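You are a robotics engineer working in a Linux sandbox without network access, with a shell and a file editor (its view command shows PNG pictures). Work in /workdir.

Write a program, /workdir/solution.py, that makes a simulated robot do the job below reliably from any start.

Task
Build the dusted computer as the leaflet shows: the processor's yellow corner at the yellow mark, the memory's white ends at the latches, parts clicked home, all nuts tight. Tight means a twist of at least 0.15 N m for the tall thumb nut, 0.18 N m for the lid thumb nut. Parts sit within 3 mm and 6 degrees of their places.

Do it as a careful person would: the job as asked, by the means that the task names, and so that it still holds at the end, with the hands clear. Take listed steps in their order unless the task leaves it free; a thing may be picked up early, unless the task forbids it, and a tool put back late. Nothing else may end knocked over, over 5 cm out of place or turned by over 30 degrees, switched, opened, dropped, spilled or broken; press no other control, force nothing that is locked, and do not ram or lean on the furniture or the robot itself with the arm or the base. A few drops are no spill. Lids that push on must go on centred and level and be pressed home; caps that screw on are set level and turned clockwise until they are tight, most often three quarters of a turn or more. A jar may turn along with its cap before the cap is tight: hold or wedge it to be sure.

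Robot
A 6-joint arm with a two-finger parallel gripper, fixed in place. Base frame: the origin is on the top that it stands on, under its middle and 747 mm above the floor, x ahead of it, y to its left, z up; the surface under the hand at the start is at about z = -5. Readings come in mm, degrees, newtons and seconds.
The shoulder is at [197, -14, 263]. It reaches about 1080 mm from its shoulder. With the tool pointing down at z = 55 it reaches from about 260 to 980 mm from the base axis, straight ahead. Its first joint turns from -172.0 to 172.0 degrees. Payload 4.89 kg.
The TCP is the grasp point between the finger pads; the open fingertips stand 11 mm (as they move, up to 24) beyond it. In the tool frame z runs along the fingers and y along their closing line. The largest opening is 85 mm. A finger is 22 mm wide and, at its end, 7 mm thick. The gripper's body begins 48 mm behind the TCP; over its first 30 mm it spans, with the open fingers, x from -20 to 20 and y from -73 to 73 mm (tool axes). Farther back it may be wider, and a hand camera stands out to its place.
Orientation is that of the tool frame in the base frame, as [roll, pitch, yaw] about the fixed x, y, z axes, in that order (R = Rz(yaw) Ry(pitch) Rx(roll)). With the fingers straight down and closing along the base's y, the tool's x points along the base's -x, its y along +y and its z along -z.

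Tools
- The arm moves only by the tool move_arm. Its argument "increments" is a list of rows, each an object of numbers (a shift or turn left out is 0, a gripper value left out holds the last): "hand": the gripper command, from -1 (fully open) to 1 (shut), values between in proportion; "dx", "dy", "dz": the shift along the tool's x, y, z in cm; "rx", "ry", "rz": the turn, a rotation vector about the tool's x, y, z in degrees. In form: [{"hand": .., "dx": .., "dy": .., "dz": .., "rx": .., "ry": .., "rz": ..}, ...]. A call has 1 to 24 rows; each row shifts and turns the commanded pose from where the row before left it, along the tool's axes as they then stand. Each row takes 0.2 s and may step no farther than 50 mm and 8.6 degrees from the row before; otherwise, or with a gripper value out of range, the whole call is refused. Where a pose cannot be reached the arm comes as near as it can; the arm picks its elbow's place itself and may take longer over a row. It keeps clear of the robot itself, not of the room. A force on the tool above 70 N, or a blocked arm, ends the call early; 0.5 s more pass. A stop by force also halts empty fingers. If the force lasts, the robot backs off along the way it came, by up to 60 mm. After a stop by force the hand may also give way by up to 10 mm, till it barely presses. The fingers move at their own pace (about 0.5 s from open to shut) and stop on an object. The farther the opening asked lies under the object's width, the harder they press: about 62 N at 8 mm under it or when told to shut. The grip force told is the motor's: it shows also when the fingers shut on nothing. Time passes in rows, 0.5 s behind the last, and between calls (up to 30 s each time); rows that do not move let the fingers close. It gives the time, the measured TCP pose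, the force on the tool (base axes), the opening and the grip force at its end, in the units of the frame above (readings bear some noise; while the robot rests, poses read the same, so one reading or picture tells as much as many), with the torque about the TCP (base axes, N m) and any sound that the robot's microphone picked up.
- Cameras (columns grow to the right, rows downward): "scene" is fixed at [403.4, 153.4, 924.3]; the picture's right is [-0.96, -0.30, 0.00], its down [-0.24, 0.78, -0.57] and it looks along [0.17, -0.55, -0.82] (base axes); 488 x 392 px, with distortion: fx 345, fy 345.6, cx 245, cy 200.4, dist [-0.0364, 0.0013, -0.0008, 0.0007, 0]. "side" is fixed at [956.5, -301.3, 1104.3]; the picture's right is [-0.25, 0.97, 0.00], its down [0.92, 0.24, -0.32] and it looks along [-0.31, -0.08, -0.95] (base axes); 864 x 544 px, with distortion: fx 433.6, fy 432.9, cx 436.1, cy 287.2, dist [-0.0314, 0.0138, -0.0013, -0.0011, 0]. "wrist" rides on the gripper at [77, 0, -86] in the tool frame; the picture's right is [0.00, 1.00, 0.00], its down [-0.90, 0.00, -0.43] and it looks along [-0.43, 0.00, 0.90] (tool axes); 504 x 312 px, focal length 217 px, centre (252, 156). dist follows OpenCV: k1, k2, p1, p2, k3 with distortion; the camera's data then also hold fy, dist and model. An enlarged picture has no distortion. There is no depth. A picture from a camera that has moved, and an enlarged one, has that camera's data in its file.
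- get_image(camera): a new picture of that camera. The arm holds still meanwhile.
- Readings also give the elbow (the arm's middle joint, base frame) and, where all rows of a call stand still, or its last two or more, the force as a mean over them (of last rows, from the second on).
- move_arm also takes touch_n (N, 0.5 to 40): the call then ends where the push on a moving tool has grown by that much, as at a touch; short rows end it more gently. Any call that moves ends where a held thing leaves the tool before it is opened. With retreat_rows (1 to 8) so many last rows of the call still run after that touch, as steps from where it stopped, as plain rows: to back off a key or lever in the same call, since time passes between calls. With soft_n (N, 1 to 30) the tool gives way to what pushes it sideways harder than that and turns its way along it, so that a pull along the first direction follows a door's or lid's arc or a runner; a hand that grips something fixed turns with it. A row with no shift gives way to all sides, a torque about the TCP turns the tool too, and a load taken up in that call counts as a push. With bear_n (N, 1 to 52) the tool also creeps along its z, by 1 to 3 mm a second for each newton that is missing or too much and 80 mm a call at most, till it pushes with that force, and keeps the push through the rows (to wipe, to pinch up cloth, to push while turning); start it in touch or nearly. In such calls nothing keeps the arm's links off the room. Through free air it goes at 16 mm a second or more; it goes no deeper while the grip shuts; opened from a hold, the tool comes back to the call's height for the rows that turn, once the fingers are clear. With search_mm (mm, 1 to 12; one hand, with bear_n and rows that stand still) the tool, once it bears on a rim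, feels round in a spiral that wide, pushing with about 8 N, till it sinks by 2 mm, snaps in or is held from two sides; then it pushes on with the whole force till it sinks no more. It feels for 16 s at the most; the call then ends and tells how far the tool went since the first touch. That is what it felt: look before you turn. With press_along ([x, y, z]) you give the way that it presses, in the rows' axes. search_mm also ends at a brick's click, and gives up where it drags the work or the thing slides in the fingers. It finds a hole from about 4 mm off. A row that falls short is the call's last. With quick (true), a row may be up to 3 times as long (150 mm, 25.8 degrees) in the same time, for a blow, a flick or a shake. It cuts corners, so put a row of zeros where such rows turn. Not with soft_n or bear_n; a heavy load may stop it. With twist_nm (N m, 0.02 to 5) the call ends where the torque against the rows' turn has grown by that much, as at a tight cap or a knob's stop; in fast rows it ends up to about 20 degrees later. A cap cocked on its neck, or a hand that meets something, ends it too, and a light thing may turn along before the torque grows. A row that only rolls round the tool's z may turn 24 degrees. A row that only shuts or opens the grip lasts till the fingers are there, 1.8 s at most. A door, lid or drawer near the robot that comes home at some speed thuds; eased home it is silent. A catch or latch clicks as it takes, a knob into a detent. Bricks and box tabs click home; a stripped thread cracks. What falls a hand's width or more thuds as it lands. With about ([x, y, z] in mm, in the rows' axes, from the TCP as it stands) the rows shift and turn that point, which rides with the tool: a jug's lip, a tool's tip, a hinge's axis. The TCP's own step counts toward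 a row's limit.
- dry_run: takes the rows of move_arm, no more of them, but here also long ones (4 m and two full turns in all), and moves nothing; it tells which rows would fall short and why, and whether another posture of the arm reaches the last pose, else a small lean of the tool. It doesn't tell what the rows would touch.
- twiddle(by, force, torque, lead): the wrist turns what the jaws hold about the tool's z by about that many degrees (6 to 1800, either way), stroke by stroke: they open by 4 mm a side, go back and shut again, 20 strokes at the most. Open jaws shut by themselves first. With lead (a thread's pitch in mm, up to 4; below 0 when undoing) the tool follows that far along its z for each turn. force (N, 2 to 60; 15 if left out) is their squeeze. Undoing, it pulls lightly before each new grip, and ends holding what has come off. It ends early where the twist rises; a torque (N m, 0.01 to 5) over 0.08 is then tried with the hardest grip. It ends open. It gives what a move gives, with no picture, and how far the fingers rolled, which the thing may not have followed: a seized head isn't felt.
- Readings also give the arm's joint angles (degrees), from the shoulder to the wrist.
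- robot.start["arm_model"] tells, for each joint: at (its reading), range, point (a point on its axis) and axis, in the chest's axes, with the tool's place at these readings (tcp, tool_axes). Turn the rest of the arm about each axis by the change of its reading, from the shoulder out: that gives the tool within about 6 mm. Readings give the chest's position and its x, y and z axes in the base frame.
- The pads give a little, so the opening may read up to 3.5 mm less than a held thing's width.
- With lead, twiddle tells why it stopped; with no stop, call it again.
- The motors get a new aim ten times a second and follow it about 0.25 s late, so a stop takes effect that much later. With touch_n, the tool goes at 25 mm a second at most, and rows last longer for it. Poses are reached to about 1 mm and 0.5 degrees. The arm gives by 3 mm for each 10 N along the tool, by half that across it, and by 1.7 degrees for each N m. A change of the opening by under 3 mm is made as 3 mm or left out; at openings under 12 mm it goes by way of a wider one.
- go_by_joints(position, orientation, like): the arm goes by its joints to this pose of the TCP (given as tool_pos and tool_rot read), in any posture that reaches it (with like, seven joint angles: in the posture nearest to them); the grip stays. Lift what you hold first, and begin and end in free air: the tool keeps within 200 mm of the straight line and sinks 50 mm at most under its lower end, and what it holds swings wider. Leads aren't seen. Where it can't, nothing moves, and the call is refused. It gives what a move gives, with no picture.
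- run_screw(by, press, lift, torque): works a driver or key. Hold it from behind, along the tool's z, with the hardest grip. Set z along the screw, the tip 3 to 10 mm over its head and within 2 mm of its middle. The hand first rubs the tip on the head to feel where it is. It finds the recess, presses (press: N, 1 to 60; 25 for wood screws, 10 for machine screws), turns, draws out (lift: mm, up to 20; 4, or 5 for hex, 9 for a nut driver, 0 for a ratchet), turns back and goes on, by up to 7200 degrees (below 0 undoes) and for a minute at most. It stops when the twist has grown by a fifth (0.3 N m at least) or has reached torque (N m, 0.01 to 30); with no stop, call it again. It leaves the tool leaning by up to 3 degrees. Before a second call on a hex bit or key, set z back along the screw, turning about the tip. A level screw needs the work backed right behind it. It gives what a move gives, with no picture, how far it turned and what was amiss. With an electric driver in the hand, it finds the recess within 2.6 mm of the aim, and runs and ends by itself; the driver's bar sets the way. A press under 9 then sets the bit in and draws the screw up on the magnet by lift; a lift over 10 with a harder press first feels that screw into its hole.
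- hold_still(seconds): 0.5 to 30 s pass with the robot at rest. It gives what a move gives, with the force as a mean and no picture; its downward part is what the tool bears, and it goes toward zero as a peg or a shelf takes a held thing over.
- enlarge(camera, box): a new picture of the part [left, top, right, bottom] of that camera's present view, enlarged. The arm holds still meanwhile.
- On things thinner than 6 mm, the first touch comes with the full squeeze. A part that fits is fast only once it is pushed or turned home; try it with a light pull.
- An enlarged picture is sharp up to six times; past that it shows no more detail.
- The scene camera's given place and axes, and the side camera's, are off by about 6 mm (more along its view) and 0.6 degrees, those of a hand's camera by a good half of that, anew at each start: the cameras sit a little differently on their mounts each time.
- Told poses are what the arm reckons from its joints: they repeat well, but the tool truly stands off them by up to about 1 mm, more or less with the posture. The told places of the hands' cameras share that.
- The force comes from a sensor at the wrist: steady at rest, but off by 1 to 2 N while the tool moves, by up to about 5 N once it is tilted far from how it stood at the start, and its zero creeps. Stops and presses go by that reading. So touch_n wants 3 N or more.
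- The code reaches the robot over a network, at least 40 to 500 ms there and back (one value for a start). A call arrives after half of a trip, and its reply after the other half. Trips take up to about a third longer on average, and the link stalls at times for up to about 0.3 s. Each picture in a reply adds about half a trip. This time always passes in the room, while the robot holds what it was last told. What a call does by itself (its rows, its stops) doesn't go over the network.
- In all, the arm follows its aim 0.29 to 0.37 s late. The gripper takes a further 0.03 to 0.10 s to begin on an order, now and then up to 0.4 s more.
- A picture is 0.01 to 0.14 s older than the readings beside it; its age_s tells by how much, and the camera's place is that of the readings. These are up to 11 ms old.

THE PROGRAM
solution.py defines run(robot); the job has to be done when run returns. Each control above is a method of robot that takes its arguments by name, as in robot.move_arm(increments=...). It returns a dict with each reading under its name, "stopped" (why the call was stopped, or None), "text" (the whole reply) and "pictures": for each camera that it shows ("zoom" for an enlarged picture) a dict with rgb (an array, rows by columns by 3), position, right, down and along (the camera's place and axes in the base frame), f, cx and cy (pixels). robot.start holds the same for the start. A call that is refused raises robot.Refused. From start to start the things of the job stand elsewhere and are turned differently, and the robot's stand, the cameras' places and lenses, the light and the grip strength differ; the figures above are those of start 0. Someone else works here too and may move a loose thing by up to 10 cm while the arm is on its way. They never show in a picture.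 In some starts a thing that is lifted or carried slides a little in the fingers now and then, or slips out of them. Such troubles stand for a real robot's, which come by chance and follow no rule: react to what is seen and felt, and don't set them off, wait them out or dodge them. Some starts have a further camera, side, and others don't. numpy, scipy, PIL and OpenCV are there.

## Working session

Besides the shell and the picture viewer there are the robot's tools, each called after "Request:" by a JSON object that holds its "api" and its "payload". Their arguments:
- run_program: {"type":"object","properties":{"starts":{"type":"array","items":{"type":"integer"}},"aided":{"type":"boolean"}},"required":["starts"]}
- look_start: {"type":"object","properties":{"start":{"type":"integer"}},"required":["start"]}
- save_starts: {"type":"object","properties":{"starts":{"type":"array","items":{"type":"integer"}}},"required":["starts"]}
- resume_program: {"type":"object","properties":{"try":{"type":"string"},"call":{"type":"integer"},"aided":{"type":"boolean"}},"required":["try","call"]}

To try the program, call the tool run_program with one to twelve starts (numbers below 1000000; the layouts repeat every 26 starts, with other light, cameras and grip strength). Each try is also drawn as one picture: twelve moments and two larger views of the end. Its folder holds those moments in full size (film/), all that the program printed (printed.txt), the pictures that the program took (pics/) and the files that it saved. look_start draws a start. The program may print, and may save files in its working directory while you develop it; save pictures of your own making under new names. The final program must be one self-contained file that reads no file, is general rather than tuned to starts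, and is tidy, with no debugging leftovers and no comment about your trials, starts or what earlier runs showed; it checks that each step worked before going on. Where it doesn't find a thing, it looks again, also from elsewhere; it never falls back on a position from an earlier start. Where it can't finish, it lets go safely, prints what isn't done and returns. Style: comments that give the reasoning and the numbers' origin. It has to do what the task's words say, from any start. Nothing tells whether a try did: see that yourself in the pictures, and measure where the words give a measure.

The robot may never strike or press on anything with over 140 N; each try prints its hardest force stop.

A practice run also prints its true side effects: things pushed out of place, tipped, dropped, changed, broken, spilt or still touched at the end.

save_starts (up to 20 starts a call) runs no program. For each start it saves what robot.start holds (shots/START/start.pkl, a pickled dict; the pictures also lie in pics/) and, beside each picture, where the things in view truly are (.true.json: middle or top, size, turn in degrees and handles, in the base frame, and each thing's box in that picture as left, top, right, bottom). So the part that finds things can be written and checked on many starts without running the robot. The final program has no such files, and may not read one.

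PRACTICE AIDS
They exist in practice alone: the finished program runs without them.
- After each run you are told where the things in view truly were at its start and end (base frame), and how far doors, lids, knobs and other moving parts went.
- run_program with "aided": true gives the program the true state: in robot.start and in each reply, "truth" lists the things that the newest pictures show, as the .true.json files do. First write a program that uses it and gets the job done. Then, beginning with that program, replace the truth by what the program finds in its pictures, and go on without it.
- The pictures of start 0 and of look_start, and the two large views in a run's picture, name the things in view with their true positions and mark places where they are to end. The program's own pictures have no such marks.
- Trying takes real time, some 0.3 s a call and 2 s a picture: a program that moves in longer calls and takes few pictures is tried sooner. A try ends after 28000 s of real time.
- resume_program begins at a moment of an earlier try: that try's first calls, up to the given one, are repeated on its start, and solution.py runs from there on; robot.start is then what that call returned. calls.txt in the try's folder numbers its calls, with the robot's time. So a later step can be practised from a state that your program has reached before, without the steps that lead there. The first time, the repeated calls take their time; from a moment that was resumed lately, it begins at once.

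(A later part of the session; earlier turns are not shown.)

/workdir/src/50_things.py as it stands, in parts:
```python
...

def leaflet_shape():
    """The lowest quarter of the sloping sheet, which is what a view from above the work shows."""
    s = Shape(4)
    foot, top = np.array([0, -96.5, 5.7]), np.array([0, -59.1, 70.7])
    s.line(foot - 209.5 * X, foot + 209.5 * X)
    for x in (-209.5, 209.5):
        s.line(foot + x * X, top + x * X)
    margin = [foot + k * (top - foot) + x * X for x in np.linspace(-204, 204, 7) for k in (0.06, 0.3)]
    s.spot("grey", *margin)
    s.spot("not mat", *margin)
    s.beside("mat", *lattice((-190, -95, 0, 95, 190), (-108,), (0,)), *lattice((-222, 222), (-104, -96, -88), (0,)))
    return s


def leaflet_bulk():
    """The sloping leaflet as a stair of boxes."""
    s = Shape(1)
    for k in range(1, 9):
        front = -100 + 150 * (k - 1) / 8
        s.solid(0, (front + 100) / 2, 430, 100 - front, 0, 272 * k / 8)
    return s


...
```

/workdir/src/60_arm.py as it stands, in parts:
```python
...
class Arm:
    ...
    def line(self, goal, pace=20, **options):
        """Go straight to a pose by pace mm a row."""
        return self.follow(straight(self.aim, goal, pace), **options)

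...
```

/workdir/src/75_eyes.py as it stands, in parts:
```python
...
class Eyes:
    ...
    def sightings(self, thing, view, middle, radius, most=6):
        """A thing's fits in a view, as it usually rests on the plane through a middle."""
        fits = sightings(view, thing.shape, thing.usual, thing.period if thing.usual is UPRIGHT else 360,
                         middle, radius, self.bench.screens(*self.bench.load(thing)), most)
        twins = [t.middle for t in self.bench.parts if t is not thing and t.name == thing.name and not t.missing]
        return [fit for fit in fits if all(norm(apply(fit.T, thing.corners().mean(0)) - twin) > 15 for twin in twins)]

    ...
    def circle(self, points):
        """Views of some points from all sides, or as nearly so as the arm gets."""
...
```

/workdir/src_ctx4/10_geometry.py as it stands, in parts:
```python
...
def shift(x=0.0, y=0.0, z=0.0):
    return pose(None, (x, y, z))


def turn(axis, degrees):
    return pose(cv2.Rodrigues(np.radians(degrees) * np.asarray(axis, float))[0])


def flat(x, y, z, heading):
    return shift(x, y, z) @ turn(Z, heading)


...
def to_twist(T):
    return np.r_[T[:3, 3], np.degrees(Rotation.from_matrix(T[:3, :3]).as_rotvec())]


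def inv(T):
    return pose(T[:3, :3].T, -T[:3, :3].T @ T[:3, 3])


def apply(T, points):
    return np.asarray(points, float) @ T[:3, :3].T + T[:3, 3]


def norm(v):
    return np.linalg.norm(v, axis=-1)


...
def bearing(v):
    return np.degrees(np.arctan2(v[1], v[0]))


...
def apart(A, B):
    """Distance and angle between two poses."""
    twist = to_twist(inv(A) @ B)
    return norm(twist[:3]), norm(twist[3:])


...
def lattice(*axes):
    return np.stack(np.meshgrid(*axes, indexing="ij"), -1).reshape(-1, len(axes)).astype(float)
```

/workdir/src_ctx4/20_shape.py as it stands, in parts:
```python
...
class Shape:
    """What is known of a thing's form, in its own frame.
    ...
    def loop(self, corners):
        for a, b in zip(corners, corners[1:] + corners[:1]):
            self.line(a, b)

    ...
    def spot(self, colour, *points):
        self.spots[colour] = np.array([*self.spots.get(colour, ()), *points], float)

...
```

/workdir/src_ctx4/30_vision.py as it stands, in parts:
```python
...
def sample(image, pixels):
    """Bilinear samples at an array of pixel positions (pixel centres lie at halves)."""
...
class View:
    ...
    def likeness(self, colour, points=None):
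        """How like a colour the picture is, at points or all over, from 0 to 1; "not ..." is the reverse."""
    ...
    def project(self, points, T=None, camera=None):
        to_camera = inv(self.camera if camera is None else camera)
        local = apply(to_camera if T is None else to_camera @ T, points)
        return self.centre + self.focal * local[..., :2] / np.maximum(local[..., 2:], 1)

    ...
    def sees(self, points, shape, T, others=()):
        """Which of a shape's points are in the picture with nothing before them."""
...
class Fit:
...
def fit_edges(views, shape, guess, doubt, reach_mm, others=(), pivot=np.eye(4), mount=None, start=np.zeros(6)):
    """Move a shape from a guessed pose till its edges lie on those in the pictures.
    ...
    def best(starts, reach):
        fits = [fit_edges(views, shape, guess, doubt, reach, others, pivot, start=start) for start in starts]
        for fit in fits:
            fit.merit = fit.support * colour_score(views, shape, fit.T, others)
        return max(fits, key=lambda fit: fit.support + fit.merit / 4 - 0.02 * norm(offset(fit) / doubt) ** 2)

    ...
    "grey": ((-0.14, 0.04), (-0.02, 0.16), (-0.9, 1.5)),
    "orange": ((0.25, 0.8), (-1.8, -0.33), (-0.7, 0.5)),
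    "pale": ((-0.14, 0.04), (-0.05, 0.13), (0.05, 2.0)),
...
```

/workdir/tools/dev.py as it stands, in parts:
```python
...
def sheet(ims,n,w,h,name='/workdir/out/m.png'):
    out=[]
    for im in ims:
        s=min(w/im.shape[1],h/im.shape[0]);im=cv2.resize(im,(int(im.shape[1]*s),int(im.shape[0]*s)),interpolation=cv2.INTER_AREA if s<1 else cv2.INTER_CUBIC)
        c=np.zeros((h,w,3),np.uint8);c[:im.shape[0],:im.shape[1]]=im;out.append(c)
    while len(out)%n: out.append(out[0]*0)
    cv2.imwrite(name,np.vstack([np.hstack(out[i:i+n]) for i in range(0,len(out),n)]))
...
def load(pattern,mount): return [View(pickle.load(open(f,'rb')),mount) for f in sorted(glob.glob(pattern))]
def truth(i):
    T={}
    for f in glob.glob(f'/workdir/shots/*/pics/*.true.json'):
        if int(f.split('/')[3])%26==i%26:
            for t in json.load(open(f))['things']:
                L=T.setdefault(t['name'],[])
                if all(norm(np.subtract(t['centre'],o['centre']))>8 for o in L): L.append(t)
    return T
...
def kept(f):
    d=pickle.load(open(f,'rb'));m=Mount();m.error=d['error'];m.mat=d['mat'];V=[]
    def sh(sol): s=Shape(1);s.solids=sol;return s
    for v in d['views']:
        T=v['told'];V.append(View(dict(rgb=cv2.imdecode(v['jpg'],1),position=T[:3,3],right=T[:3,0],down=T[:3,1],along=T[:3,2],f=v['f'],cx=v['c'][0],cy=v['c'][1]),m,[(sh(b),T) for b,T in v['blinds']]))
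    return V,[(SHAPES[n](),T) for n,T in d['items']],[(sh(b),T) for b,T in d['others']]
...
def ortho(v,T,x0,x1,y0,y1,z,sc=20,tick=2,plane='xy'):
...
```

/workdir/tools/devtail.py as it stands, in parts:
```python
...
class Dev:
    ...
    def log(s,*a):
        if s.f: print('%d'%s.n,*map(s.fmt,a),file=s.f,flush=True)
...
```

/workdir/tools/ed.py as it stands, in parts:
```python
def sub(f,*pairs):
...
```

```bash
cd /workdir && cat > tools/leaf.py <<'E'
exec(open('/workdir/tools/dev.py').read())
RUNS=['027_start1','027_start17','027_start3','027_start6','028_start34','028_start37','028_start46','028_start50','028_start52']
def leafpose(r):
    i=int(r.split('start')[1]);st=pickle.load(open(sorted(glob.glob(f'/workdir/runs/{r}/state*'))[0],'rb'))
    t=truth(i).get('leaflet')
    return (flat(*t[0]['centre'][:2],st['height'],t[0]['yaw']) if t else flat(59,-908,st['height'],103)),st
if __name__=='__main__':
  foot,top=np.array([0,-96.5,5.7]),np.array([0,53,265.6]);ang=np.degrees(np.arctan2(*(top-foot)[[2,1]]));print(ang,norm(top-foot))
  F=shift(*foot)@turn(X,ang);s=Shape(4);s.loop([foot-209.5*X,foot+209.5*X,top+209.5*X,top-209.5*X]);ims=[]
  for r in RUNS:
    T,st=leafpose(r);best=None
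    for f in sorted(glob.glob(f'/workdir/runs/{r}/*survey*')):
        v=kept(f)[0][0];v.mount.error=st['error'];P=s.points
        px=v.project(P,T);vis=v.sees(P,s,T).mean();k=vis**3*cv2.contourArea(np.float32(px))
        if best is None or k>best[0]: best=k,v,vis,f
    v=best[1];v.mat=np.log(st['mat']+4);fit=fit_edges([v],s,T,(8,8,.1,.02,.02,10),15)
    h=sample(v.hues,v.project(apply(F,lattice(np.linspace(-200,200,21),(4,),(0,))),fit.T))
    print(r,best[3][-16:],round(best[2],2),round(fit.support,2),to_twist(inv(T)@fit.T),np.median(h,0),'holder yaw',round(bearing(st['T'][1][:3,0])),round(bearing(fit.T[:3,0])))
    ims.append(ortho(v,fit.T@F,-220,220,-10,310,0,sc=1.4,tick=40))
  sheet(ims,3,616,448)
E
python3 tools/leaf.py
```

```text
60.091572678594886 299.8303853848039
027_start1 v0201_survey.pkl 0.27 0.07 [ 2.85 -1.47 -0.    0.    0.    1.18] [-0.09  0.04  0.31  0.  ] holder yaw -175 104
027_start17 v0236_survey.pkl 0.21 0.0 [0. 0. 0. 0. 0. 0.] [-0.1   0.05  0.07  0.  ] holder yaw 166 103
027_start3 v0212_survey.pkl 0.65 0.8 [ 1.15  0.85  0.1  -0.02  0.   -0.13] [-0.02  0.07  0.18  0.02] holder yaw 168 171
027_start6 v0017_survey.pkl 0.0 0.0 [0. 0. 0. 0. 0. 0.] [-0.15  0.15  0.28  0.  ] holder yaw -170 103
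028_start34 v0017_survey.pkl 0.0 0.0 [0. 0. 0. 0. 0. 0.] [-0.12  0.06 -0.15  0.  ] holder yaw 85 103
028_start37 v0183_survey.pkl 0.49 0.0 [0. 0. 0. 0. 0. 0.] [0.02 0.06 0.1  0.  ] holder yaw 128 103
028_start46 v0017_survey.pkl 0.44 1.0 [-1.37  0.43  0.01 -0.   -0.    0.55] [-0.03  0.01  0.1   0.03] holder yaw -177 -168
028_start50 v0140_survey.pkl 0.75 0.11 [ 2.62  0.54 -0.    0.   -0.   -0.93] [ 0.01 -0.12 -0.05  0.01] holder yaw 89 102
028_start52 v0192_survey.pkl 1.0 1.0 [ 1.34  0.12  0.4  -0.02 -0.01 -0.02] [-0.04 -0.08  0.42  0.04] holder yaw 133 138
```

View /workdir/out/m.png

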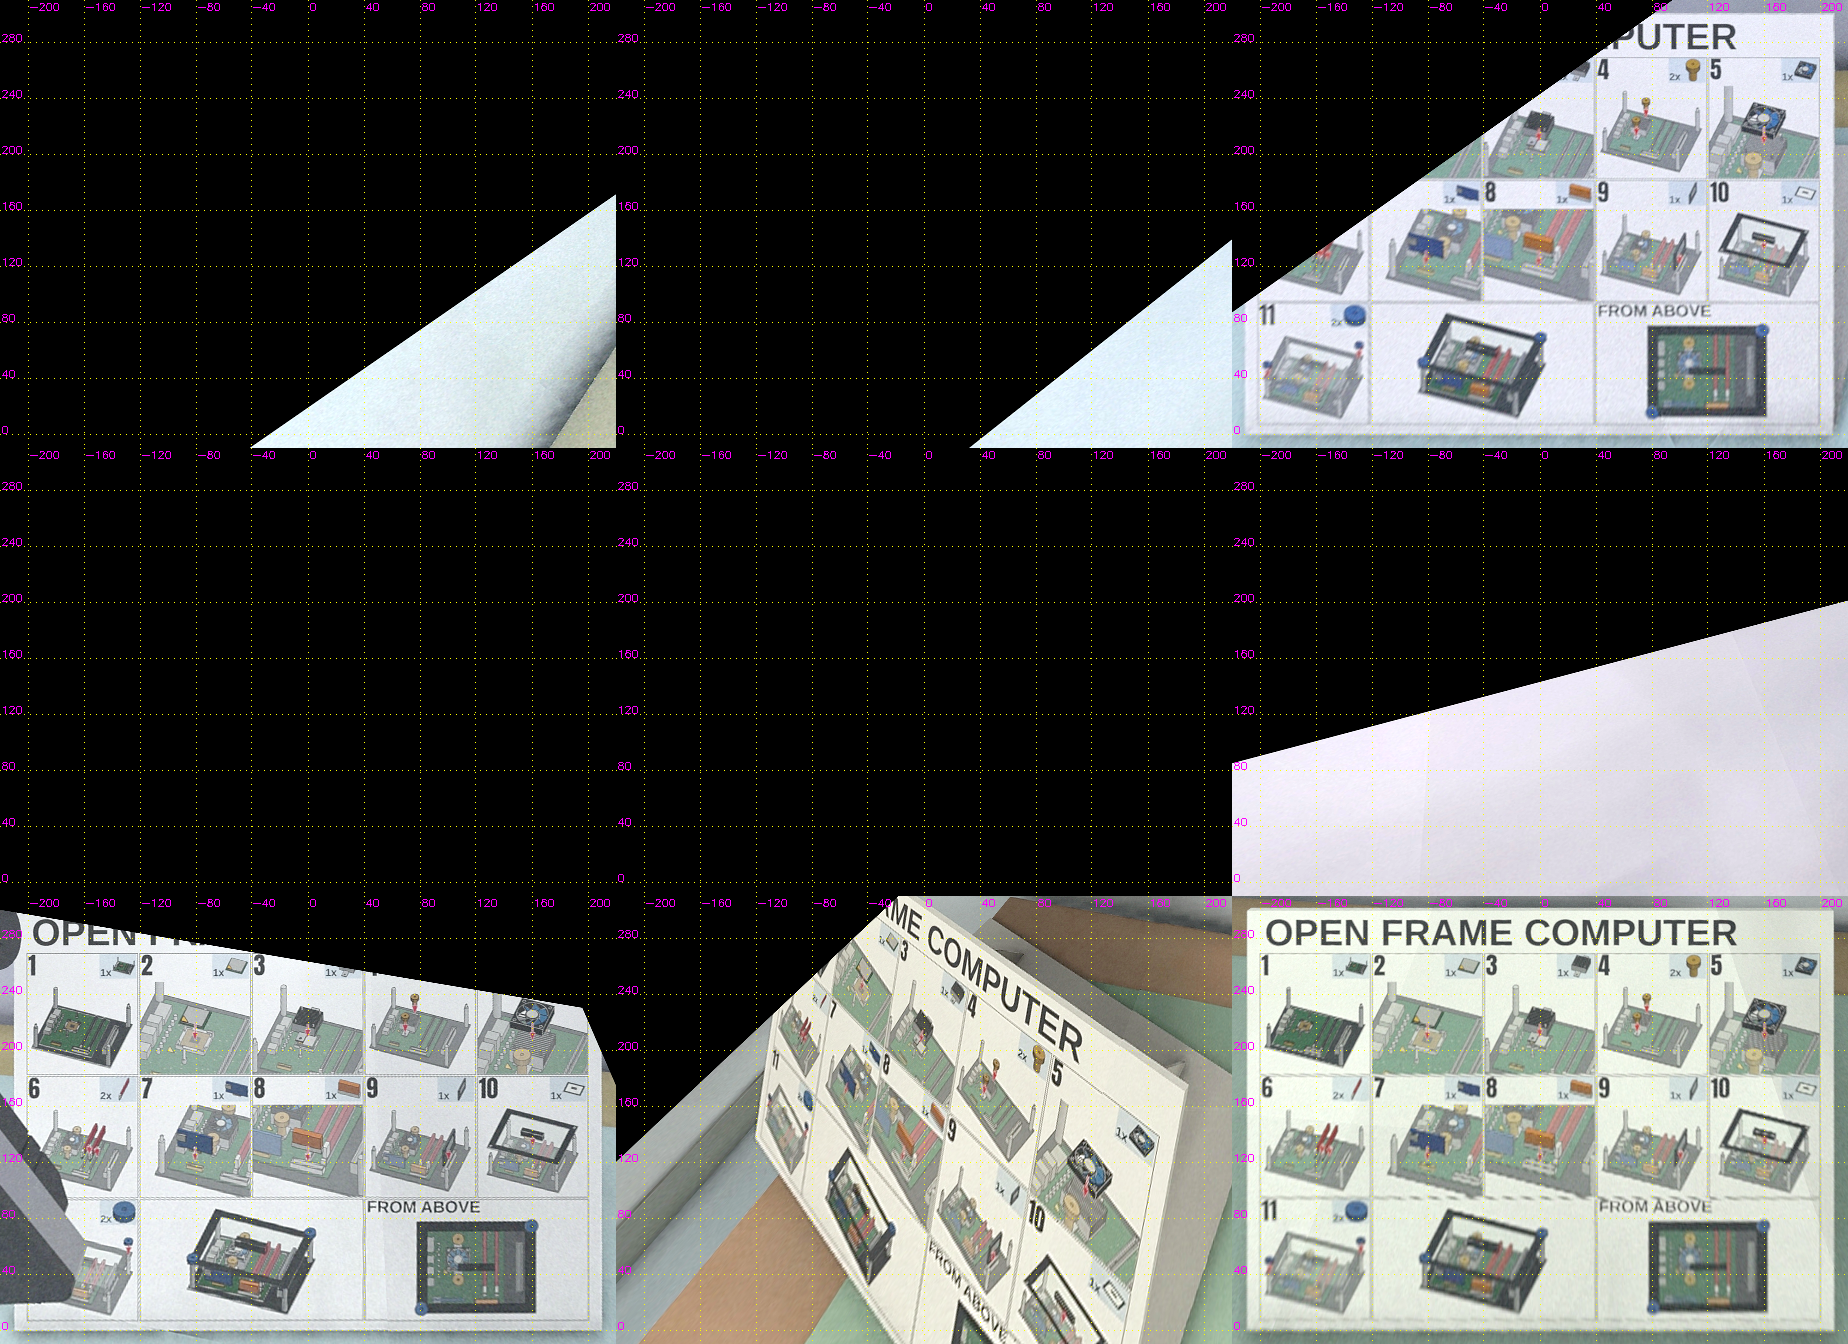

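```bash
cd /workdir && cat tools/ed.py && cp -r src src_ctx5 && python3 - <<'E'
import sys;sys.path.insert(0,'tools')
from ed import sub
s=open('src/50_things.py').read()
a=s.index('def leaflet_shape');b=s.index('def leaflet_bulk')
s=s[:a]+'''def leaflet_shape():
    """The sloping sheet's lowest row of pictures, which is what a view from above the work shows."""
    def on_sheet(*points):
        return list(apply(shift(0, -96.5, 5.7) @ turn(X, 60), np.array([(x, y, 0) for x, y in points])))

    s = Shape(4)
    for a, b in itertools.pairwise(on_sheet((-209.5, 95), (-209.5, 0), (209.5, 0), (209.5, 95))):
        s.line(a, b)
    s.loop(on_sheet((-67, 85), (2, 68), (0, 50), (-18, 13), (-86, 33), (-85, 52)))
    s.loop(on_sheet((78, 13), (163, 13), (163, 77), (78, 77)))
    s.spot("paper", *on_sheet(*itertools.product((-105, 20, 62, 180), (20, 45, 70)), (-170, 6), (-45, 5), (120, 5)))
    s.spot("ink", *on_sheet(*itertools.product((-62, -22, 88, 120, 153), (35, 62))))
    return s


'''+s[b:]
open('src/50_things.py','w').write(s)
sub('30','''    "orange":''','''    "ink": ((-0.7, 0.4), (-0.4, 0.5), (-3.0, -0.55)),
    "orange":''','''    "red":''','''    "paper": ((-0.14, 0.06), (-0.14, 0.14), (-0.3, 2.0)),
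    "red":''')
E
cat > tools/leaf2.py <<'E'
exec(open('/workdir/tools/dev.py').read())
s=leaflet_shape()
for r in sys.argv[1:]:
    st=pickle.load(open(sorted(glob.glob(f'/workdir/runs/{r}/state*'))[0],'rb'));out=[]
    for f in sorted(glob.glob(f'/workdir/runs/{r}/*survey*'))[1:]:
        v=kept(f)[0][0];v.mat=np.log(np.float32(st['mat'])+4)
        F=sightings(v,s,np.eye(4),360,st['T'][0][:3,3],680,most=3)
        out.append([(f.merit,f.T) for f in F])
    A=[x for o in out for x in o];b=max(A,key=first)
    print(r,b[1][:2,3].round(),round(bearing(b[1][:3,0])),'was',st['T'][2][:2,3].round(),' '.join('%d'%(100*max([m for m,T in o if apart(T,b[1])[0]<25],default=0)) for o in out),'false',round(max([m for m,T in A if apart(T,b[1])[0]>25],default=0),2),flush=True)
E
(python3 tools/leaf2.py 027_start1 027_start17 027_start3 027_start6 028_start34 & python3 tools/leaf2.py 028_start37 028_start46 028_start50 028_start52 027_start8 025_start11 025_start20; wait)
```

```text
def sub(f,*pairs):
    import glob
    p=glob.glob(f'/workdir/src/{f}*')[0] if f[0].isdigit() else f;s=open(p).read()
    for a,b in zip(pairs[::2],pairs[1::2]):
        if isinstance(a,tuple):
            i=s.index(a[0]);j=s.index(a[1],i+1) if a[1] else len(s);s=s[:i]+b+s[j:]
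        else:
            assert a in s,a
            s=s.replace(a,b,1)
    open(p,'w').write(s)
028_start37 [ 468. -713.] 140 was [ 461. -708.] 0 0 60 39 0 70 0 60 0 63 0 59 0 66 47 70 18 36 65 54 false 0.3
027_start1 [ 773. -524.] 177 was [ 764. -522.] 24 0 0 34 28 38 64 0 0 0 0 0 0 64 0 63 57 46 40 59 false 0.26
028_start46 [ 689. -397.] -169 was [ 689. -393.] 52 57 0 false 0.29
027_start17 [ 747. -474.] 171 was [ 740. -470.] 33 55 40 57 0 60 52 54 55 0 66 0 52 52 47 0 53 false 0.38
028_start50 [  57. -916.] 80 was [ 650. -594.] 49 0 49 0 0 0 0 0 0 0 56 62 0 67 0 46 0 false 0.46
028_start52 [ 379. -586.] 138 was [ 373. -581.] 27 39 50 36 0 0 0 45 57 36 0 50 false 0.35
027_start3 [ 648. -617.] 171 was [ 639. -615.] 57 55 0 62 51 20 59 0 0 0 0 48 0 68 46 60 54 0 0 49 false 0.27
027_start6 [ 891. -441.] -178 was [ 880. -436.] 0 0 0 40 0 59 0 40 0 false 0.29
028_start34 [-15. 444.] 95 was [-17. 451.] 26 60 0 0 0 72 false 0.31Traceback (most recent call last):
  File "/workdir/tools/leaf2.py", line 4, in <module>
    st=pickle.load(open(sorted(glob.glob(f'/workdir/runs/{r}/state*'))[0],'rb'));out=[]
                        ~~~~~~~~~~~~~~~~~~~~~~~~~~~~~~~~~~~~~~~~~~~~~~^^^
IndexError: list index out of range
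```

```bash
cd /workdir && cat > /tmp/a.py <<'E'
exec(open('/workdir/tools/dev.py').read())
s=leaflet_shape();ims=[]
F=shift(0, -96.5, 5.7) @ turn(X, 60)
for r,k in (('028_start46',1),('028_start52',9),('028_start50',1),('027_start6',4)):
    st=pickle.load(open(sorted(glob.glob(f'/workdir/runs/{r}/state*'))[0],'rb'))
    v=kept(sorted(glob.glob(f'/workdir/runs/{r}/*survey*'))[k])[0][0];v.mat=np.log(np.float32(st['mat'])+4)
    f=sightings(v,s,np.eye(4),360,st['T'][0][:3,3],680,most=3)[0]
    print(r,f.support,f.count,len(s.points),[(c,v.likeness(c,apply(f.T,p)).round(1)) for c,p in s.spots.items()])
    im=ortho(v,f.T@F,-220,220,-10,100,0,sc=4,tick=20)
    for x,y,_ in apply(inv(F),s.points): cv2.circle(im,(int((x+220)*4),int((100-y)*4)),1,(0,0,255),-1)
    ims.append(im)
sheet(ims[:2],1,1760,440)
E
python3 /tmp/a.py
```

```text
028_start46 0.6150793650793651 252 289 [('paper', array([1., 1., 1., 1., 1., 1., 1., 1., 1., 1., 1., 1., 1., 1., 1.], dtype=float32)), ('ink', array([1. , 0.1, 1. , 0.5, 0.3, 0.3, 1. , 1. , 1. , 1. ], dtype=float32))]
028_start52 0.6454183266932271 251 289 [('paper', array([0.9, 0. , 0. , 1. , 1. , 1. , 1. , 1. , 1. , 1. , 1. , 1. , 1. , 1. , 1. ], dtype=float32)), ('ink', array([1. , 1. , 1. , 0.9, 1. , 1. , 0.6, 0.5, 0.9, 0.8], dtype=float32))]
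028_start50 0.6909090909090909 275 289 [('paper', array([1., 1., 1., 1., 1., 1., 1., 1., 1., 1., 1., 1., 1., 1., 1.], dtype=float32)), ('ink', array([1. , 0. , 1. , 0. , 0. , 0. , 1. , 1. , 0.6, 0.6], dtype=float32))]
027_start6 0.6539792387543253 289 289 [('paper', array([1., 1., 1., 1., 1., 1., 1., 1., 1., 1., 1., 1., 1., 1., 1.], dtype=float32)), ('ink', array([1. , 0. , 1. , 0. , 0. , 0. , 0.8, 0.8, 0.2, 0.1], dtype=float32))]
```

View /workdir/out/m.png

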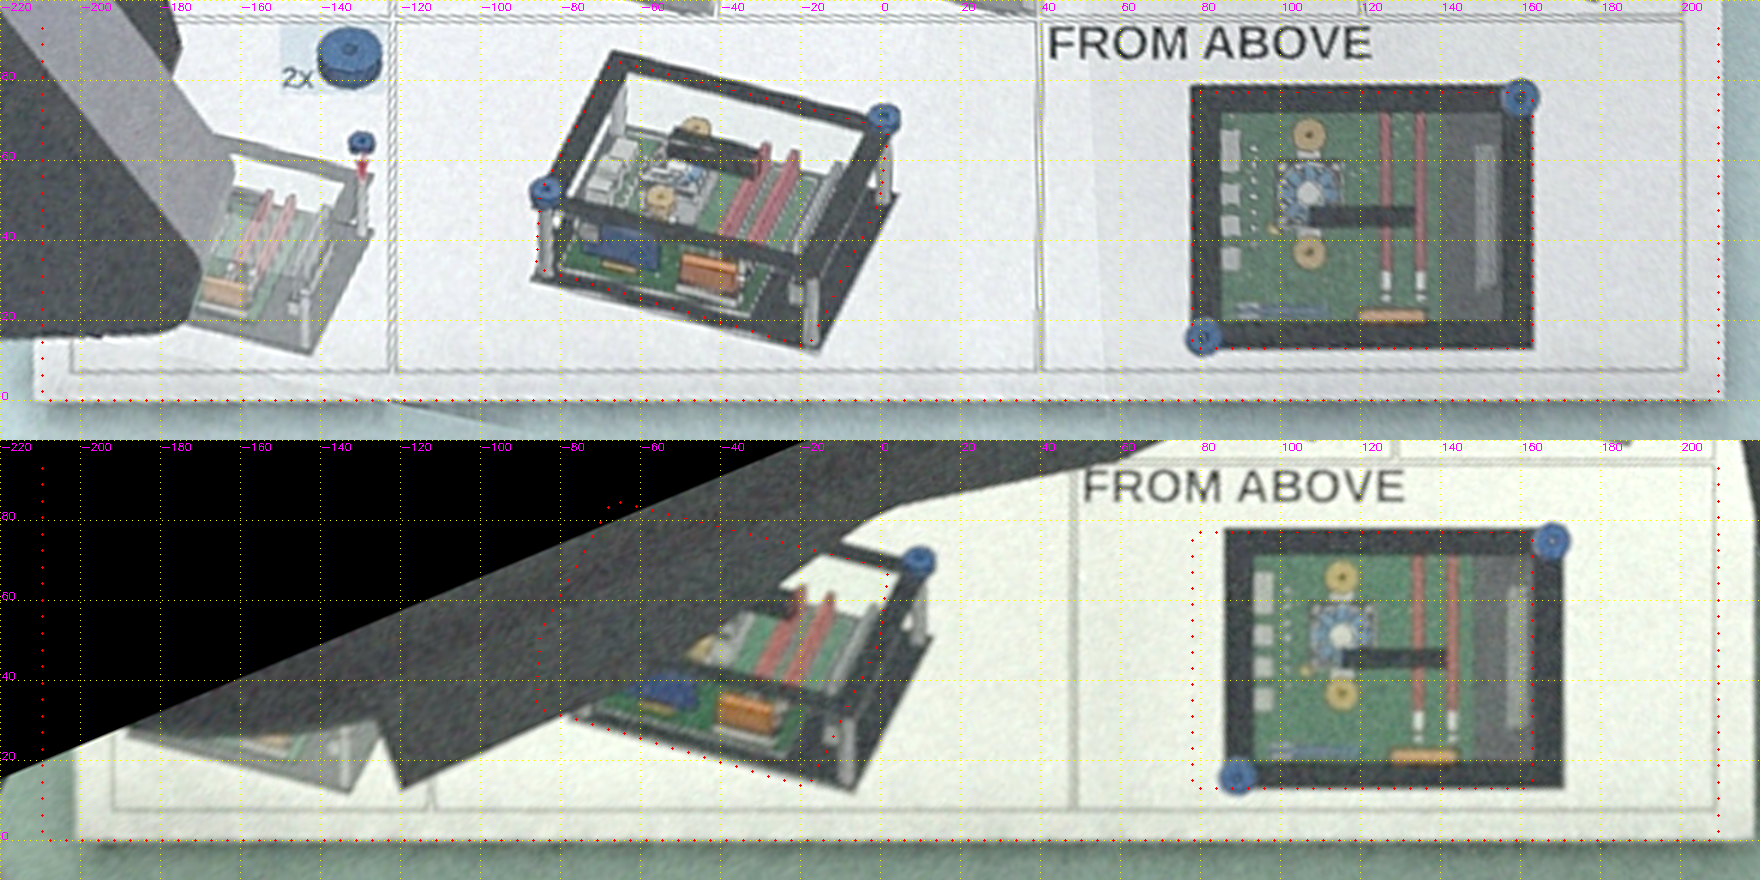

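```bash
cd /workdir && python3 - <<'E'
import sys;sys.path.insert(0,'tools')
from ed import sub
sub('50','(-67, 85), (2, 68), (0, 50), (-18, 13), (-86, 33), (-85, 52)','(-66.5, 87.5), (3.5, 72.5), (5.5, 51), (-15, 12), (-86.5, 30), (-85, 51)',
'(78, 13), (163, 13), (163, 77), (78, 77)','(78, 13), (163, 13), (163, 78.3), (78, 78.3)',
'*itertools.product((-62, -22, 88, 120, 153), (35, 62))','(-62, 37), (-40, 21), (-10, 45), (82, 45), *itertools.product((100, 150), (17, 75))')
E
(python3 tools/leaf2.py 027_start1 027_start17 027_start3 027_start6 & python3 tools/leaf2.py 028_start37 028_start46 028_start50 028_start52  028_start34; wait)
```

```text
028_start37 [ 462. -709.] 140 was [ 461. -708.] 0 0 76 73 0 86 0 89 0 84 0 55 81 75 85 84 79 78 79 75 false 0.3
027_start1 [ 764. -523.] 177 was [ 764. -522.] 0 58 71 72 69 92 83 0 0 0 0 58 0 61 59 62 89 94 93 83 false 0.25
028_start46 [ 689. -397.] -169 was [ 689. -393.] 78 88 0 false 0.37
027_start17 [ 740. -471.] 171 was [ 740. -470.] 79 87 74 81 0 82 90 86 63 0 80 0 84 81 83 0 86 false 0.25
028_start50 [  59. -909.] 80 was [ 650. -594.] 83 0 82 0 0 0 0 0 0 0 91 91 0 82 74 85 0 false 0.25
028_start52 [ 372. -581.] 138 was [ 373. -581.] 65 79 77 79 83 85 0 84 76 79 0 82 false 0.43
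027_start3 [ 637. -614.] 171 was [ 639. -615.] 45 0 82 49 79 83 77 0 0 0 0 46 0 80 81 81 65 0 0 52 false 0.26
028_start34 [-16. 453.] 95 was [-17. 451.] 0 83 0 0 0 87 false 0.23
027_start6 [ 881. -434.] -178 was [ 880. -436.] 0 0 80 81 0 80 75 74 46 false 0.21
```

```bash
cd /workdir && grep -n -E "find|calib" runs/028_start37/log.txt | cut -c1-200;  W=200 tools/tr 028_start37 50 0 62
```

```text
5:17 find frame <601.9 -451.0 -5.0|-0.0 -0.0 -138.2> sup 0.62 1804 merit 0.52 err [-3.05 -2.01 -3.96]
27:238 find holder <367.6 -264.4 2.1|0.0 -0.0 128.0> sup 0.78 702 merit 0.70 err [-1.36 2.55 3.55]
28:238 find leaflet <456.3 -708.7 2.0|-0.0 0.0 140.0> sup 1.00 133 merit 0.95 err [-5.72 -0.72 3.54]
37:281 calib frame <604.9 -448.9 -1.3|-0.0 -0.0 -137.9> sup 0.91 12471 merit 0.00 err [-0.09 0.11 -0.33] 7 [1.79 -3.79 2.30 -0.14 -0.08 -0.30]
38:281 find holder <368.5 -266.6 -1.3|0.0 -0.0 128.4> sup 0.67 790 merit 0.58 err [-0.48 0.37 0.22]
39:281 find leaflet <460.8 -707.5 -1.3|-0.0 0.0 140.3> sup 1.00 140 merit 0.94 err [-1.22 0.47 0.17]
40:281 find heat sink <918.0 -511.3 -1.3|0.0 -0.0 54.0> sup 0.60 548 merit 0.59 err [2.98 -1.25 -0.34]
41:281 find tall nut <558.5 -145.4 5.5|0.0 -78.0 -2.3> sup 0.91 220 merit 0.76 err [-0.62 0.37 0.36]
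42:281 find tall nut <602.0 -240.5 5.5|-0.0 -78.0 -74.0> sup 0.87 238 merit 0.71 err [-0.96 -0.14 0.36]
43:281 find fan <670.1 -257.1 -1.3|0.0 0.0 43.4> sup 0.89 381 merit 0.85 err [-0.88 -0.07 -0.34]
44:281 find power module <428.7 25.2 3.7|90.0 -0.0 -167.2> sup 0.52 194 merit 0.21 err [-2.30 6.71 -0.33]
45:281 find lid <813.5 -716.3 -1.4|0.0 -0.0 137.3> sup 0.89 796 merit 0.85 err [-1.44 0.74 -0.36]
46:281 find lid nut <474.0 -111.9 -1.3|0.0 -0.0 0.0> sup 0.97 174 merit 0.96 err [-0.98 0.14 0.17]
47:281 find lid nut <449.5 -54.5 -1.3|-0.0 -0.0 0.0> sup 0.99 173 merit 0.99 err [-0.47 0.52 0.16]
282 m 20 t214 <86.8 -386.1 118.6|-179.9 -12.6 -93.9> F [0.3 0.2 0.2] w 85.1 0.1
283 refit holder <367.6 -266.8 -1.5|0 0 128.2> sup 0.83 325 merit 0.83 err [-1.4 0.22 -0.03] by [0.46 0.81 -0.25 0 0 -0.14]
286 refit processor <280.8 -221.2 23.5|0 0 128.3> sup 0.94 364 merit 0.63 err [-0.21 -0.21 0] by [-0.47 -0.03 0 0 0 0.07]
287 m 1 t218 <86.7 -386.0 118.5|-179.9 -12.7 -94.0> F [0.2 0.1 0.2] w 48.0 0.1
288 m 5 touch_n=6 t221 <87.1 -386.4 70.2|179.7 -13.1 -93.9> F [0.3 -0.3 0.6] w 48.0 0.1
291 refit processor <280.9 -221.2 23.4|0 0 128.4> sup 0.86 734 merit 0.65 err [-0.14 -0.2 -0.09] by [-0.03 -0.06 -0.1 0 0 0.13]
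292 m 3 t225 <87.1 -386.4 70.7|-179.7 -13.1 -93.9> F [0.3 -0.7 0.2] w 48.0 0.1
293 m 3 t227 <87.0 -386.4 70.8|-179.7 -13.1 -93.6> F [-0.1 -0.1 0.4] w 48.0 0
294 m 3 t228 <87.1 -386.2 71.6|179.9 -12.7 -93.7> F [0.4 -0.1 0.3] w 48.0 0.1
295 m 3 t230 <87.2 -385.9 71.3|179.8 -13.2 -93.5> F [0.2 0.1 0.5] w 48.0 0
296 m 3 t231 <87.5 -387.0 71.1|-179.9 -13.0 -93.5> F [0.2 -0.3 0.2] w 48.0 0.1
297 m 3 t232 <87.5 -387.0 70.8|-179.9 -13.0 -93.5> F [0.2 -0.3 0] w 48.0 0.2
298 m 3 t234 <87.9 -386.3 70.7|-179.9 -13.0 -93.5> F [-0.3 -0.2 0.3] w 48.0 0.1
299 m 6 touch_n=5 t236 <87.7 -386.6 49.1|-179.9 -13.0 -93.5> F [0.1 -0.1 0.5] w 48.0 0.1
301 m 1 t238 <87.7 -386.6 49.4|180.0 -12.9 -94.0> F [0.2 -1.0 3.9] w 37.6 55.0
302 m 5 touch_n=8 t240 <87.6 -386.0 49.3|0.1 0 -94.0> F [0 -0.3 -0.6] w 37.6 55.1
303 m 14 t243 <-40.4 18.0 73.8|0 0 0> F [-0.2 -1.1 0.6] w 35.2 53.5
310 refit processor <645.5 -435.7 72.9|-0.1 0.1 -137.9> sup 0.52 313 merit 0.33 err [-0.47 -0.72 2.4] by [0.93 -0.08 0 0 0 -0.18]
310 refit processor <646.8 -433.7 68.5|-0.1 0.3 -137.9> sup 0.55 321 merit 0.36 err [0.79 1.31 -1.96] by [-2.26 0.58 3.76 0 -0.2 -0.12]
310 refit processor <646.9 -433.7 67.6|-0.1 3.4 -137.7> sup 0.55 325 merit 0.35 err [0.75 1.2 -2.87] by [-2.2 0.52 4.96 0 -3.34 -0.3]
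310 in hand 0
310 refit frame <604.9 -448.9 -1.5|0 0 -137.9> sup 0.93 1054 merit 0.8 err [-0.12 0.1 -0.5] by [0.02 0.03 -0.17 0 0 0]
311 m 10 touch_n=4 t252 <-39.4 18.0 28.8|0 0 0> F [0 -0.6 0.6] w 35.2 54.4
318 refit processor <645.9 -436.1 27.7|-0.1 0.1 -137.7> sup 0.69 311 merit 0.48 err [-0.09 -1.13 2.17] by [0.42 -0.02 0 0 0.01 -0.15]
318 in hand 0
318 refit frame <604.9 -449.1 -1.8|0 0 -137.9> sup 0.93 330 merit 0.73 err [-0.08 -0.1 -0.75] by [0.11 0.17 -0.25 0 0 0]
319 m 3 t258 <-39.2 18.1 27.3|-0.1 0 0.1> F [-0.4 -0.2 0.6] w 35.2 54.2
320 m 3 t259 <-39.9 17.7 27.5|-0.1 0 0.1> F [0 0.3 2.3] w 35.2 54.5
321 m 3 t261 <-39.9 18.3 26.8|-0.1 0 0.1> F [-0.3 -0.2 0.3] w 35.2 54.3
322 m 3 t262 <-39.9 18.2 27.3|-0.1 0 -0.4> F [0 -0.5 0.6] w 35.2 54.4
323 m 3 t264 <-40.0 18.2 26.8|0.2 0.2 -0.2> F [-0.2 -0.4 0.4] w 35.2 53.8
324 m 3 t265 <-40.1 18.1 27.3|0.1 0.2 -0.1> F [-0.6 0 0.3] w 35.2 53.6
325 m 11 touch_n=3.5 t267 <-39.9 18.6 26.4|0.2 0.2 -0.1> F [0 0.4 1.1] w 35.2 54.4 row 4: TOUCH
325 height 0 5.36
326 m 1 touch_n=8 t268 <-39.4 17.5 29.2|-0.3 -0.1 -0.1> F [-0.3 -0.4 0.4] w 35.2 54.4
333 refit processor <646.0 -434.9 27.4|-0.3 0 -137.8> sup 0.63 312 merit 0.42 err [0.04 -0.94 1.85] by [-0.15 0 -0.01 0 0 -0.17]
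333 refit processor <646.2 -434.7 27.5|-0.3 -0.3 -137.8> sup 0.64 311 merit 0.42 err [0.26 -0.75 1.96] by [-0.43 -0.01 -0.2 0 0.3 -0.19]
333 refit processor <646.0 -435.0 27.6|-0.3 -0.2 -137.8> sup 0.64 311 merit 0.43 err [0.01 -0.96 2.15] by [-0.05 0 -0.3 0 0.16 -0.18]
333 in hand 0
333 refit frame <605.1 -449.2 -1.5|0 0 -137.9> sup 0.93 346 merit 0.73 err [0.08 -0.23 -0.55] by [-0.03 0.21 0.2 0 0 -0.02]
334 m 3 t273 <-40.3 17.7 26.7|-0.2 -0.1 0.1> F [-0.6 0 0.8] w 35.2 53.8
335 m 3 t275 <-39.5 18.1 27.5|-0.2 -0.1 0.1> F [-0.3 -0.4 0.1] w 35.2 53.6
336 m 3 t276 <-40.2 17.6 27.0|-0.2 -0.1 0.1> F [-0.4 -0.2 0.7] w 35.2 53.9
337 m 3 t278 <-40.1 17.5 27.4|-0.2 -0.1 0.1> F [-0.3 -0.4 0.4] w 35.2 53.6
338 m 3 t279 <-39.5 18.0 27.2|0.2 0.2 0.1> F [-0.3 -0.4 0.4] w 35.2 54.0
339 m 3 t280 <-39.5 17.8 27.0|0.1 0.2 0> F [-0.3 -0.2 0.4] w 35.2 54.5
340 m 3 t282 <-39.6 17.8 27.6|0.1 0.2 0> F [-0.2 -0.2 0.2] w 35.2 54.3
341 m 3 t283 <-39.4 17.7 27.5|-0.3 -0.1 0.1> F [-0.3 -0.1 0.6] w 35.2 53.9
342 m 11 touch_n=3.5 t285 <-39.3 19.1 24.8|-0.2 -0.1 0.1> F [-0.4 0.5 0.8] w 35.2 54.3 row 6: TOUCH
342 height 1 3.83
343 m 1 touch_n=8 t286 <-40.5 16.8 28.9|0.2 0.2 0.1> F [-0.7 -0.2 0.3] w 35.2 54.0
350 refit processor <646.7 -434.3 27.3|0.1 0.3 -137.6> sup 0.66 311 merit 0.45 err [-0.34 -1.31 1.83] by [-0.05 -0.04 0 0 0 -0.21]
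350 refit processor <646.8 -434.2 27.1|0 0.5 -137.6> sup 0.67 311 merit 0.45 err [-0.24 -1.22 1.61] by [-0.22 -0.04 0.21 0 -0.23 -0.26]
350 refit processor <646.7 -434.3 27.1|0.1 0.6 -137.7> sup 0.65 311 merit 0.46 err [-0.34 -1.32 1.62] by [-0.08 -0.04 0.23 0 -0.31 -0.19]
350 in hand 0
350 refit frame <605.0 -449.0 -1.5|0 0 -137.9> sup 0.94 348 merit 0.76 err [0.05 -0.01 -0.51] by [-0.14 -0.21 0.04 0 0 0.03]
351 m 3 t292 <-41.4 17.2 27.5|0.3 -0.1 -0.2> F [-0.2 -0.7 0.4] w 35.2 54.1
352 m 3 t294 <-40.8 17.6 27.2|0 -0.4 -0.1> F [-0.4 0 0.5] w 35.2 54.5
353 m 3 t295 <-41.1 17.6 27.1|-0.1 0.2 0> F [-0.2 -0.2 1.1] w 35.2 54.1
354 m 3 t296 <-41.2 17.6 27.4|-0.1 0.2 0> F [0 -0.3 0.6] w 35.2 53.8
355 m 3 t298 <-40.8 17.8 27.1|0.2 -0.2 0> F [0.1 -0.1 1.4] w 35.2 54.1
```

```bash
cd /workdir && W=190 tools/tr 028_start37 342 0 128 | grep -v "m 3 t" | grep -v -E "^[0-9]+ m [0-9]+ t[0-9]+ .* w 85.[0-9] 0(.[0-9])?$"
```

```text
622 TROUBLE processor it does not go into its place
623 m 5 touch_n=12 t550 <-37.3 17.5 66.9|0.1 0 0> F [-0.4 -0.4 -0.5] w 35.2 53.0
624 m 9 t553 <-70.5 -39.0 151.3|-0.6 -12.3 62.6> F [-0.8 0 0.1] w 35.2 53.4
628 m 7 t556 <-28.2 22.6 165.1|0.1 18.1 22.9> F [-0.9 -0.1 -0.6] w 35.2 52.6
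634 m 10 t559 <-63.3 69.5 153.1|-10.7 1.9 -10.7> F [0.2 -0.6 0.1] w 19.1 3.2 row 6: the held thing left the tool; the commanded pose is now the measured one
634 TROUBLE processor it slipped out of the fingers
635 m 1 t561 <-62.4 74.0 176.8|169.4 -11.0 -10.0> F [0.3 -0.6 0] w 84.7 0
636 m 10 t563 <-97.4 6.3 174.5|-179.8 -25.3 62.0> F [-0.7 -0.3 0.3] w 84.7 0.1
640 m 7 t566 <-47.3 78.2 188.7|-179.8 5.1 22.1> F [-1.2 -0.3 -0.3] w 84.7 0.1
646 m 9 t570 <-96.5 96.4 184.4|-179.7 -15.1 -37.9> F [0.1 0.1 0.2] w 84.7 0
650 m 6 t573 <-61.7 68.1 189.7|-180.0 -0.1 -77.5> F [-0.5 0 0.1] w 84.7 0
656 m 12 t577 <40.0 110.8 150.8|-179.9 -40.0 -158.0> F [-0.2 -0.5 -1.1] w 84.7 0.1
662 m 7 t581 <-65.5 68.2 190.0|-180.0 0 -178.0> F [-0.1 0.4 -0.5] w 84.7 0
668 m 7 t584 <-55.6 59.7 188.8|-179.8 -5.3 132.4> F [-0.8 0.2 0] w 84.7 0
671 check frame <604.9 -448.5 -1.2|-0.1 0 -137.9> sup 0.93 10388 merit 0 err [-0.06 0.44 -0.22]
671 round 0 1 <697.1 -452.5 18.7|-12.3 -0.8 -168.0> 0.81 0.62
671 round 1 0 <697.1 -452.5 18.7|-12.3 -0.8 -168.0> 0.81 0.62
671 round 1 1 <697.1 -452.5 18.7|-12.3 -0.8 -168.0> 0.81 0.62
671 round 1 3 <697.1 -452.5 18.7|-12.3 -0.8 -168.0> 0.81 0.62
671 round 1 0.3 <697.1 -452.5 18.7|-12.3 -0.8 -168.0> 0.81 0.62
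671 locate processor <697.1 -452.5 18.7|-12.3 -0.8 -168.0> sup 0.81 3005 merit 0.62 err [0.23 1.01 0.15]
671 check heat sink <917.8 -510.7 -2.2|0.7 -0.9 54.3> sup 0.52 2452 merit 0 err [2.85 -0.97 -1.18]
671 round 0 1 <915.7 -509.2 -2.1|-1.0 0.8 -125.6> 0.69 0.61
671 round 1 0 <917.0 -509.1 -2.9|-1.0 -1.4 -124.5> 0.58 0.49
671 round 1 1 <914.9 -510.7 0.7|-1.9 10.0 52.1> 0.48 0.39
671 round 1 3 <608.8 -469.5 34.5|-13.2 -62.2 59.6> 0.35 0.18
671 round 1 0.3 <915.5 -508.3 1.8|-3.1 -9.4 55.0> 0.46 0.4
671 locate heat sink <915.8 -509.2 -2.1|-1.1 0.8 -125.6> sup 0.7 2459 merit 0.62 err [0.86 0.44 -1.1]
671 check fan <670.7 -257.0 -1.3|-0.3 0.2 43.4> sup 0.89 1838 merit 0 err [-0.3 0.04 -0.27]
671 check lid <815.1 -716.5 -1.7|0 0 137.2> sup 0.9 2107 merit 0 err [0.11 0.5 -0.67]
671 way 21.27 <-0.1 0 24.1|180.0 -13.0 180.0> <-40.0 18.0 21.0|0 0 0>
675 refit processor <697.0 -452.3 18.0|-13.7 -0.6 -168.3> sup 0.9 429 merit 0.83 err [0.13 1.08 -0.52] by [0.06 0 -0.67 -1.46 0.29 -0.16]
676 m 1 t619 <-63.4 68.6 113.9|-167.8 -11.7 146.9> F [-0.4 0.1 -0.5] w 48.0 0.1
677 m 5 touch_n=6 t622 <-63.0 69.5 64.4|-166.2 -12.1 146.6> F [-0.3 -0.3 -0.4] w 48.0 0
680 refit processor <697.0 -452.4 18.5|-14.0 -0.5 -168.3> sup 0.93 807 merit 0.75 err [0.18 1.03 -0.07] by [-0.04 -0.06 0.45 -0.24 0.08 -0.01]
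684 m 6 touch_n=5 t629 <-63.2 70.3 44.9|-166.2 -12.1 146.5> F [-0.7 -0.3 3.1] w 48.0 0.2
694 m 1 t643 <-60.8 71.3 45.4|-166.4 -12.1 146.4> F [3.1 12.7 18.3] w 35.2 54.2
695 m 5 touch_n=8 t645 <-67.8 58.7 32.5|-15.2 -1.0 -30.7> F [-0.6 -0.3 -1.2] w 35.2 53.9
696 m 8 touch_n=6 t647 <-66.4 65.1 19.3|-13.8 -0.4 -30.7> F [0.4 -1.2 3.6] w 35.2 54.1
697 m 1 t649 <-62.4 70.1 45.1|-166.0 -12.2 146.2> F [-0.9 -0.4 -0.3] w 47.3 0
697 TROUBLE processor it caught on something as it was lifted
698 m 8 touch_n=12 t652 <-62.8 69.8 103.6|-166.0 -12.2 146.2> F [-0.7 -0.5 -1.4] w 47.3 0
736 check frame <604.6 -448.1 -1.9|-0.1 0 -137.3> sup 0.42 10339 merit 0 err [2.68 -3.17 -0.91]
736 locate frame <602.0 -444.5 -1.2|-0.1 0 -136.5> sup 0.92 10338 merit 0.76 err [0.08 0.44 -0.15]
736 check processor <695.6 -444.9 16.0|-6.9 -2.2 -165.2> sup 0.41 2736 merit 0 err [-1.28 6.79 1.49]
736 round 0 1 <697.3 -451.5 15.1|-1.2 -1.3 -165.3> 0.8 0.63
736 round 1 0 <697.3 -451.5 15.1|-1.2 -1.3 -165.3> 0.8 0.63
736 round 1 1 <697.3 -451.5 15.1|-1.2 -1.3 -165.3> 0.8 0.63
736 round 1 3 <697.3 -451.5 15.1|-1.2 -1.3 -165.3> 0.8 0.63
736 round 1 0.3 <697.3 -451.5 15.1|-1.2 -1.3 -165.3> 0.8 0.63
736 locate processor <697.3 -451.5 15.1|-1.2 -1.3 -165.3> sup 0.8 3004 merit 0.63 err [0.37 0.46 0.61]
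736 check heat sink <915.5 -509.2 -1.8|-1.1 0.8 -125.6> sup 0.71 2426 merit 0 err [0.57 0.42 -0.83]
736 check fan <670.8 -257.4 -0.9|-0.4 0.3 43.3> sup 0.88 1875 merit 0 err [-0.18 -0.32 0.09]
736 check lid <815.0 -716.5 -1.6|0 -0.1 137.2> sup 0.92 2115 merit 0 err [-0.02 0.52 -0.64]
736 way 43.43 <10.5 0 24.6|180.0 -5.0 0> <90.0 40.0 25.0|0 0 0>
741 refit processor <696.9 -452.0 13.6|-0.6 -1.3 -165.1> sup 0.74 308 merit 0.14 err [0 0.01 -0.93] by [0.44 0.4 -1.54 0.55 0.01 0.28]
741 TROUBLE processor the processor was not where it should be
779 check frame <602.0 -444.5 -1.2|-0.1 0 -136.4> sup 0.93 10748 merit 0 err [0.05 0.48 -0.23]
779 round 0 1 <697.4 -451.5 14.8|-0.5 -0.8 -165.3> 0.82 0.64
779 round 1 0 <697.4 -451.5 14.8|-0.3 -0.9 -165.3> 0.82 0.64
779 round 1 1 <697.4 -451.5 14.8|-0.5 -0.8 -165.3> 0.82 0.64
779 round 1 3 <697.4 -451.5 14.8|-0.5 -0.8 -165.3> 0.82 0.64
779 round 1 0.3 <697.4 -451.5 14.8|-0.5 -0.8 -165.3> 0.82 0.64
779 locate processor <697.4 -451.5 14.8|-0.5 -0.6 -165.3> sup 0.83 2927 merit 0.64 err [0.44 0.48 0.31]
779 check heat sink <915.6 -509.0 -1.9|-1.5 0.9 -125.6> sup 0.72 2914 merit 0 err [0.74 0.53 -0.93]
779 check fan <670.6 -257.2 -1.1|-0.2 0.4 43.4> sup 0.89 2094 merit 0 err [-0.36 -0.17 -0.11]
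779 check lid <815.0 -716.5 -1.6|0 0 137.2> sup 0.93 1975 merit 0 err [0.01 0.56 -0.56]
779 way 45.05 <10.5 0 24.6|180.0 -5.0 0> <90.0 40.0 25.0|0 0 0>
784 refit processor <698.1 -451.3 12.7|0 0.6 -165.3> sup 1.0 181 merit 0.04 err [1.09 0.65 -1.77] by [-0.75 0.04 -2.07 0.49 1.28 -0.06]
784 TROUBLE processor there is less room beside it than there seemed to be
820 check frame <602.1 -444.4 -1.3|0 0 -136.5> sup 0.93 10666 merit 0 err [0.08 0.55 -0.28]
820 check processor <697.4 -451.5 14.8|-0.2 -1.1 -165.2> sup 0.78 2920 merit 0 err [0.47 0.51 0.34]
820 check fan <670.6 -257.1 -1.3|-0.2 0.4 43.4> sup 0.89 2053 merit 0 err [-0.34 -0.09 -0.27]
820 check lid <815.1 -716.3 -1.8|0.1 -0.1 137.2> sup 0.94 2000 merit 0 err [0.15 0.65 -0.79]
820 way 44.86 <10.5 0 24.6|180.0 -5.0 0> <90.0 40.0 25.0|0 0 0>
825 refit processor <698.1 -451.7 12.6|0.3 0.6 -165.4> sup 1.0 181 merit 0.06 err [1.04 0.28 -1.89] by [-0.6 0.41 -2.22 0.56 1.67 -0.17]
825 TROUBLE processor there is less room beside it than there seemed to be
```

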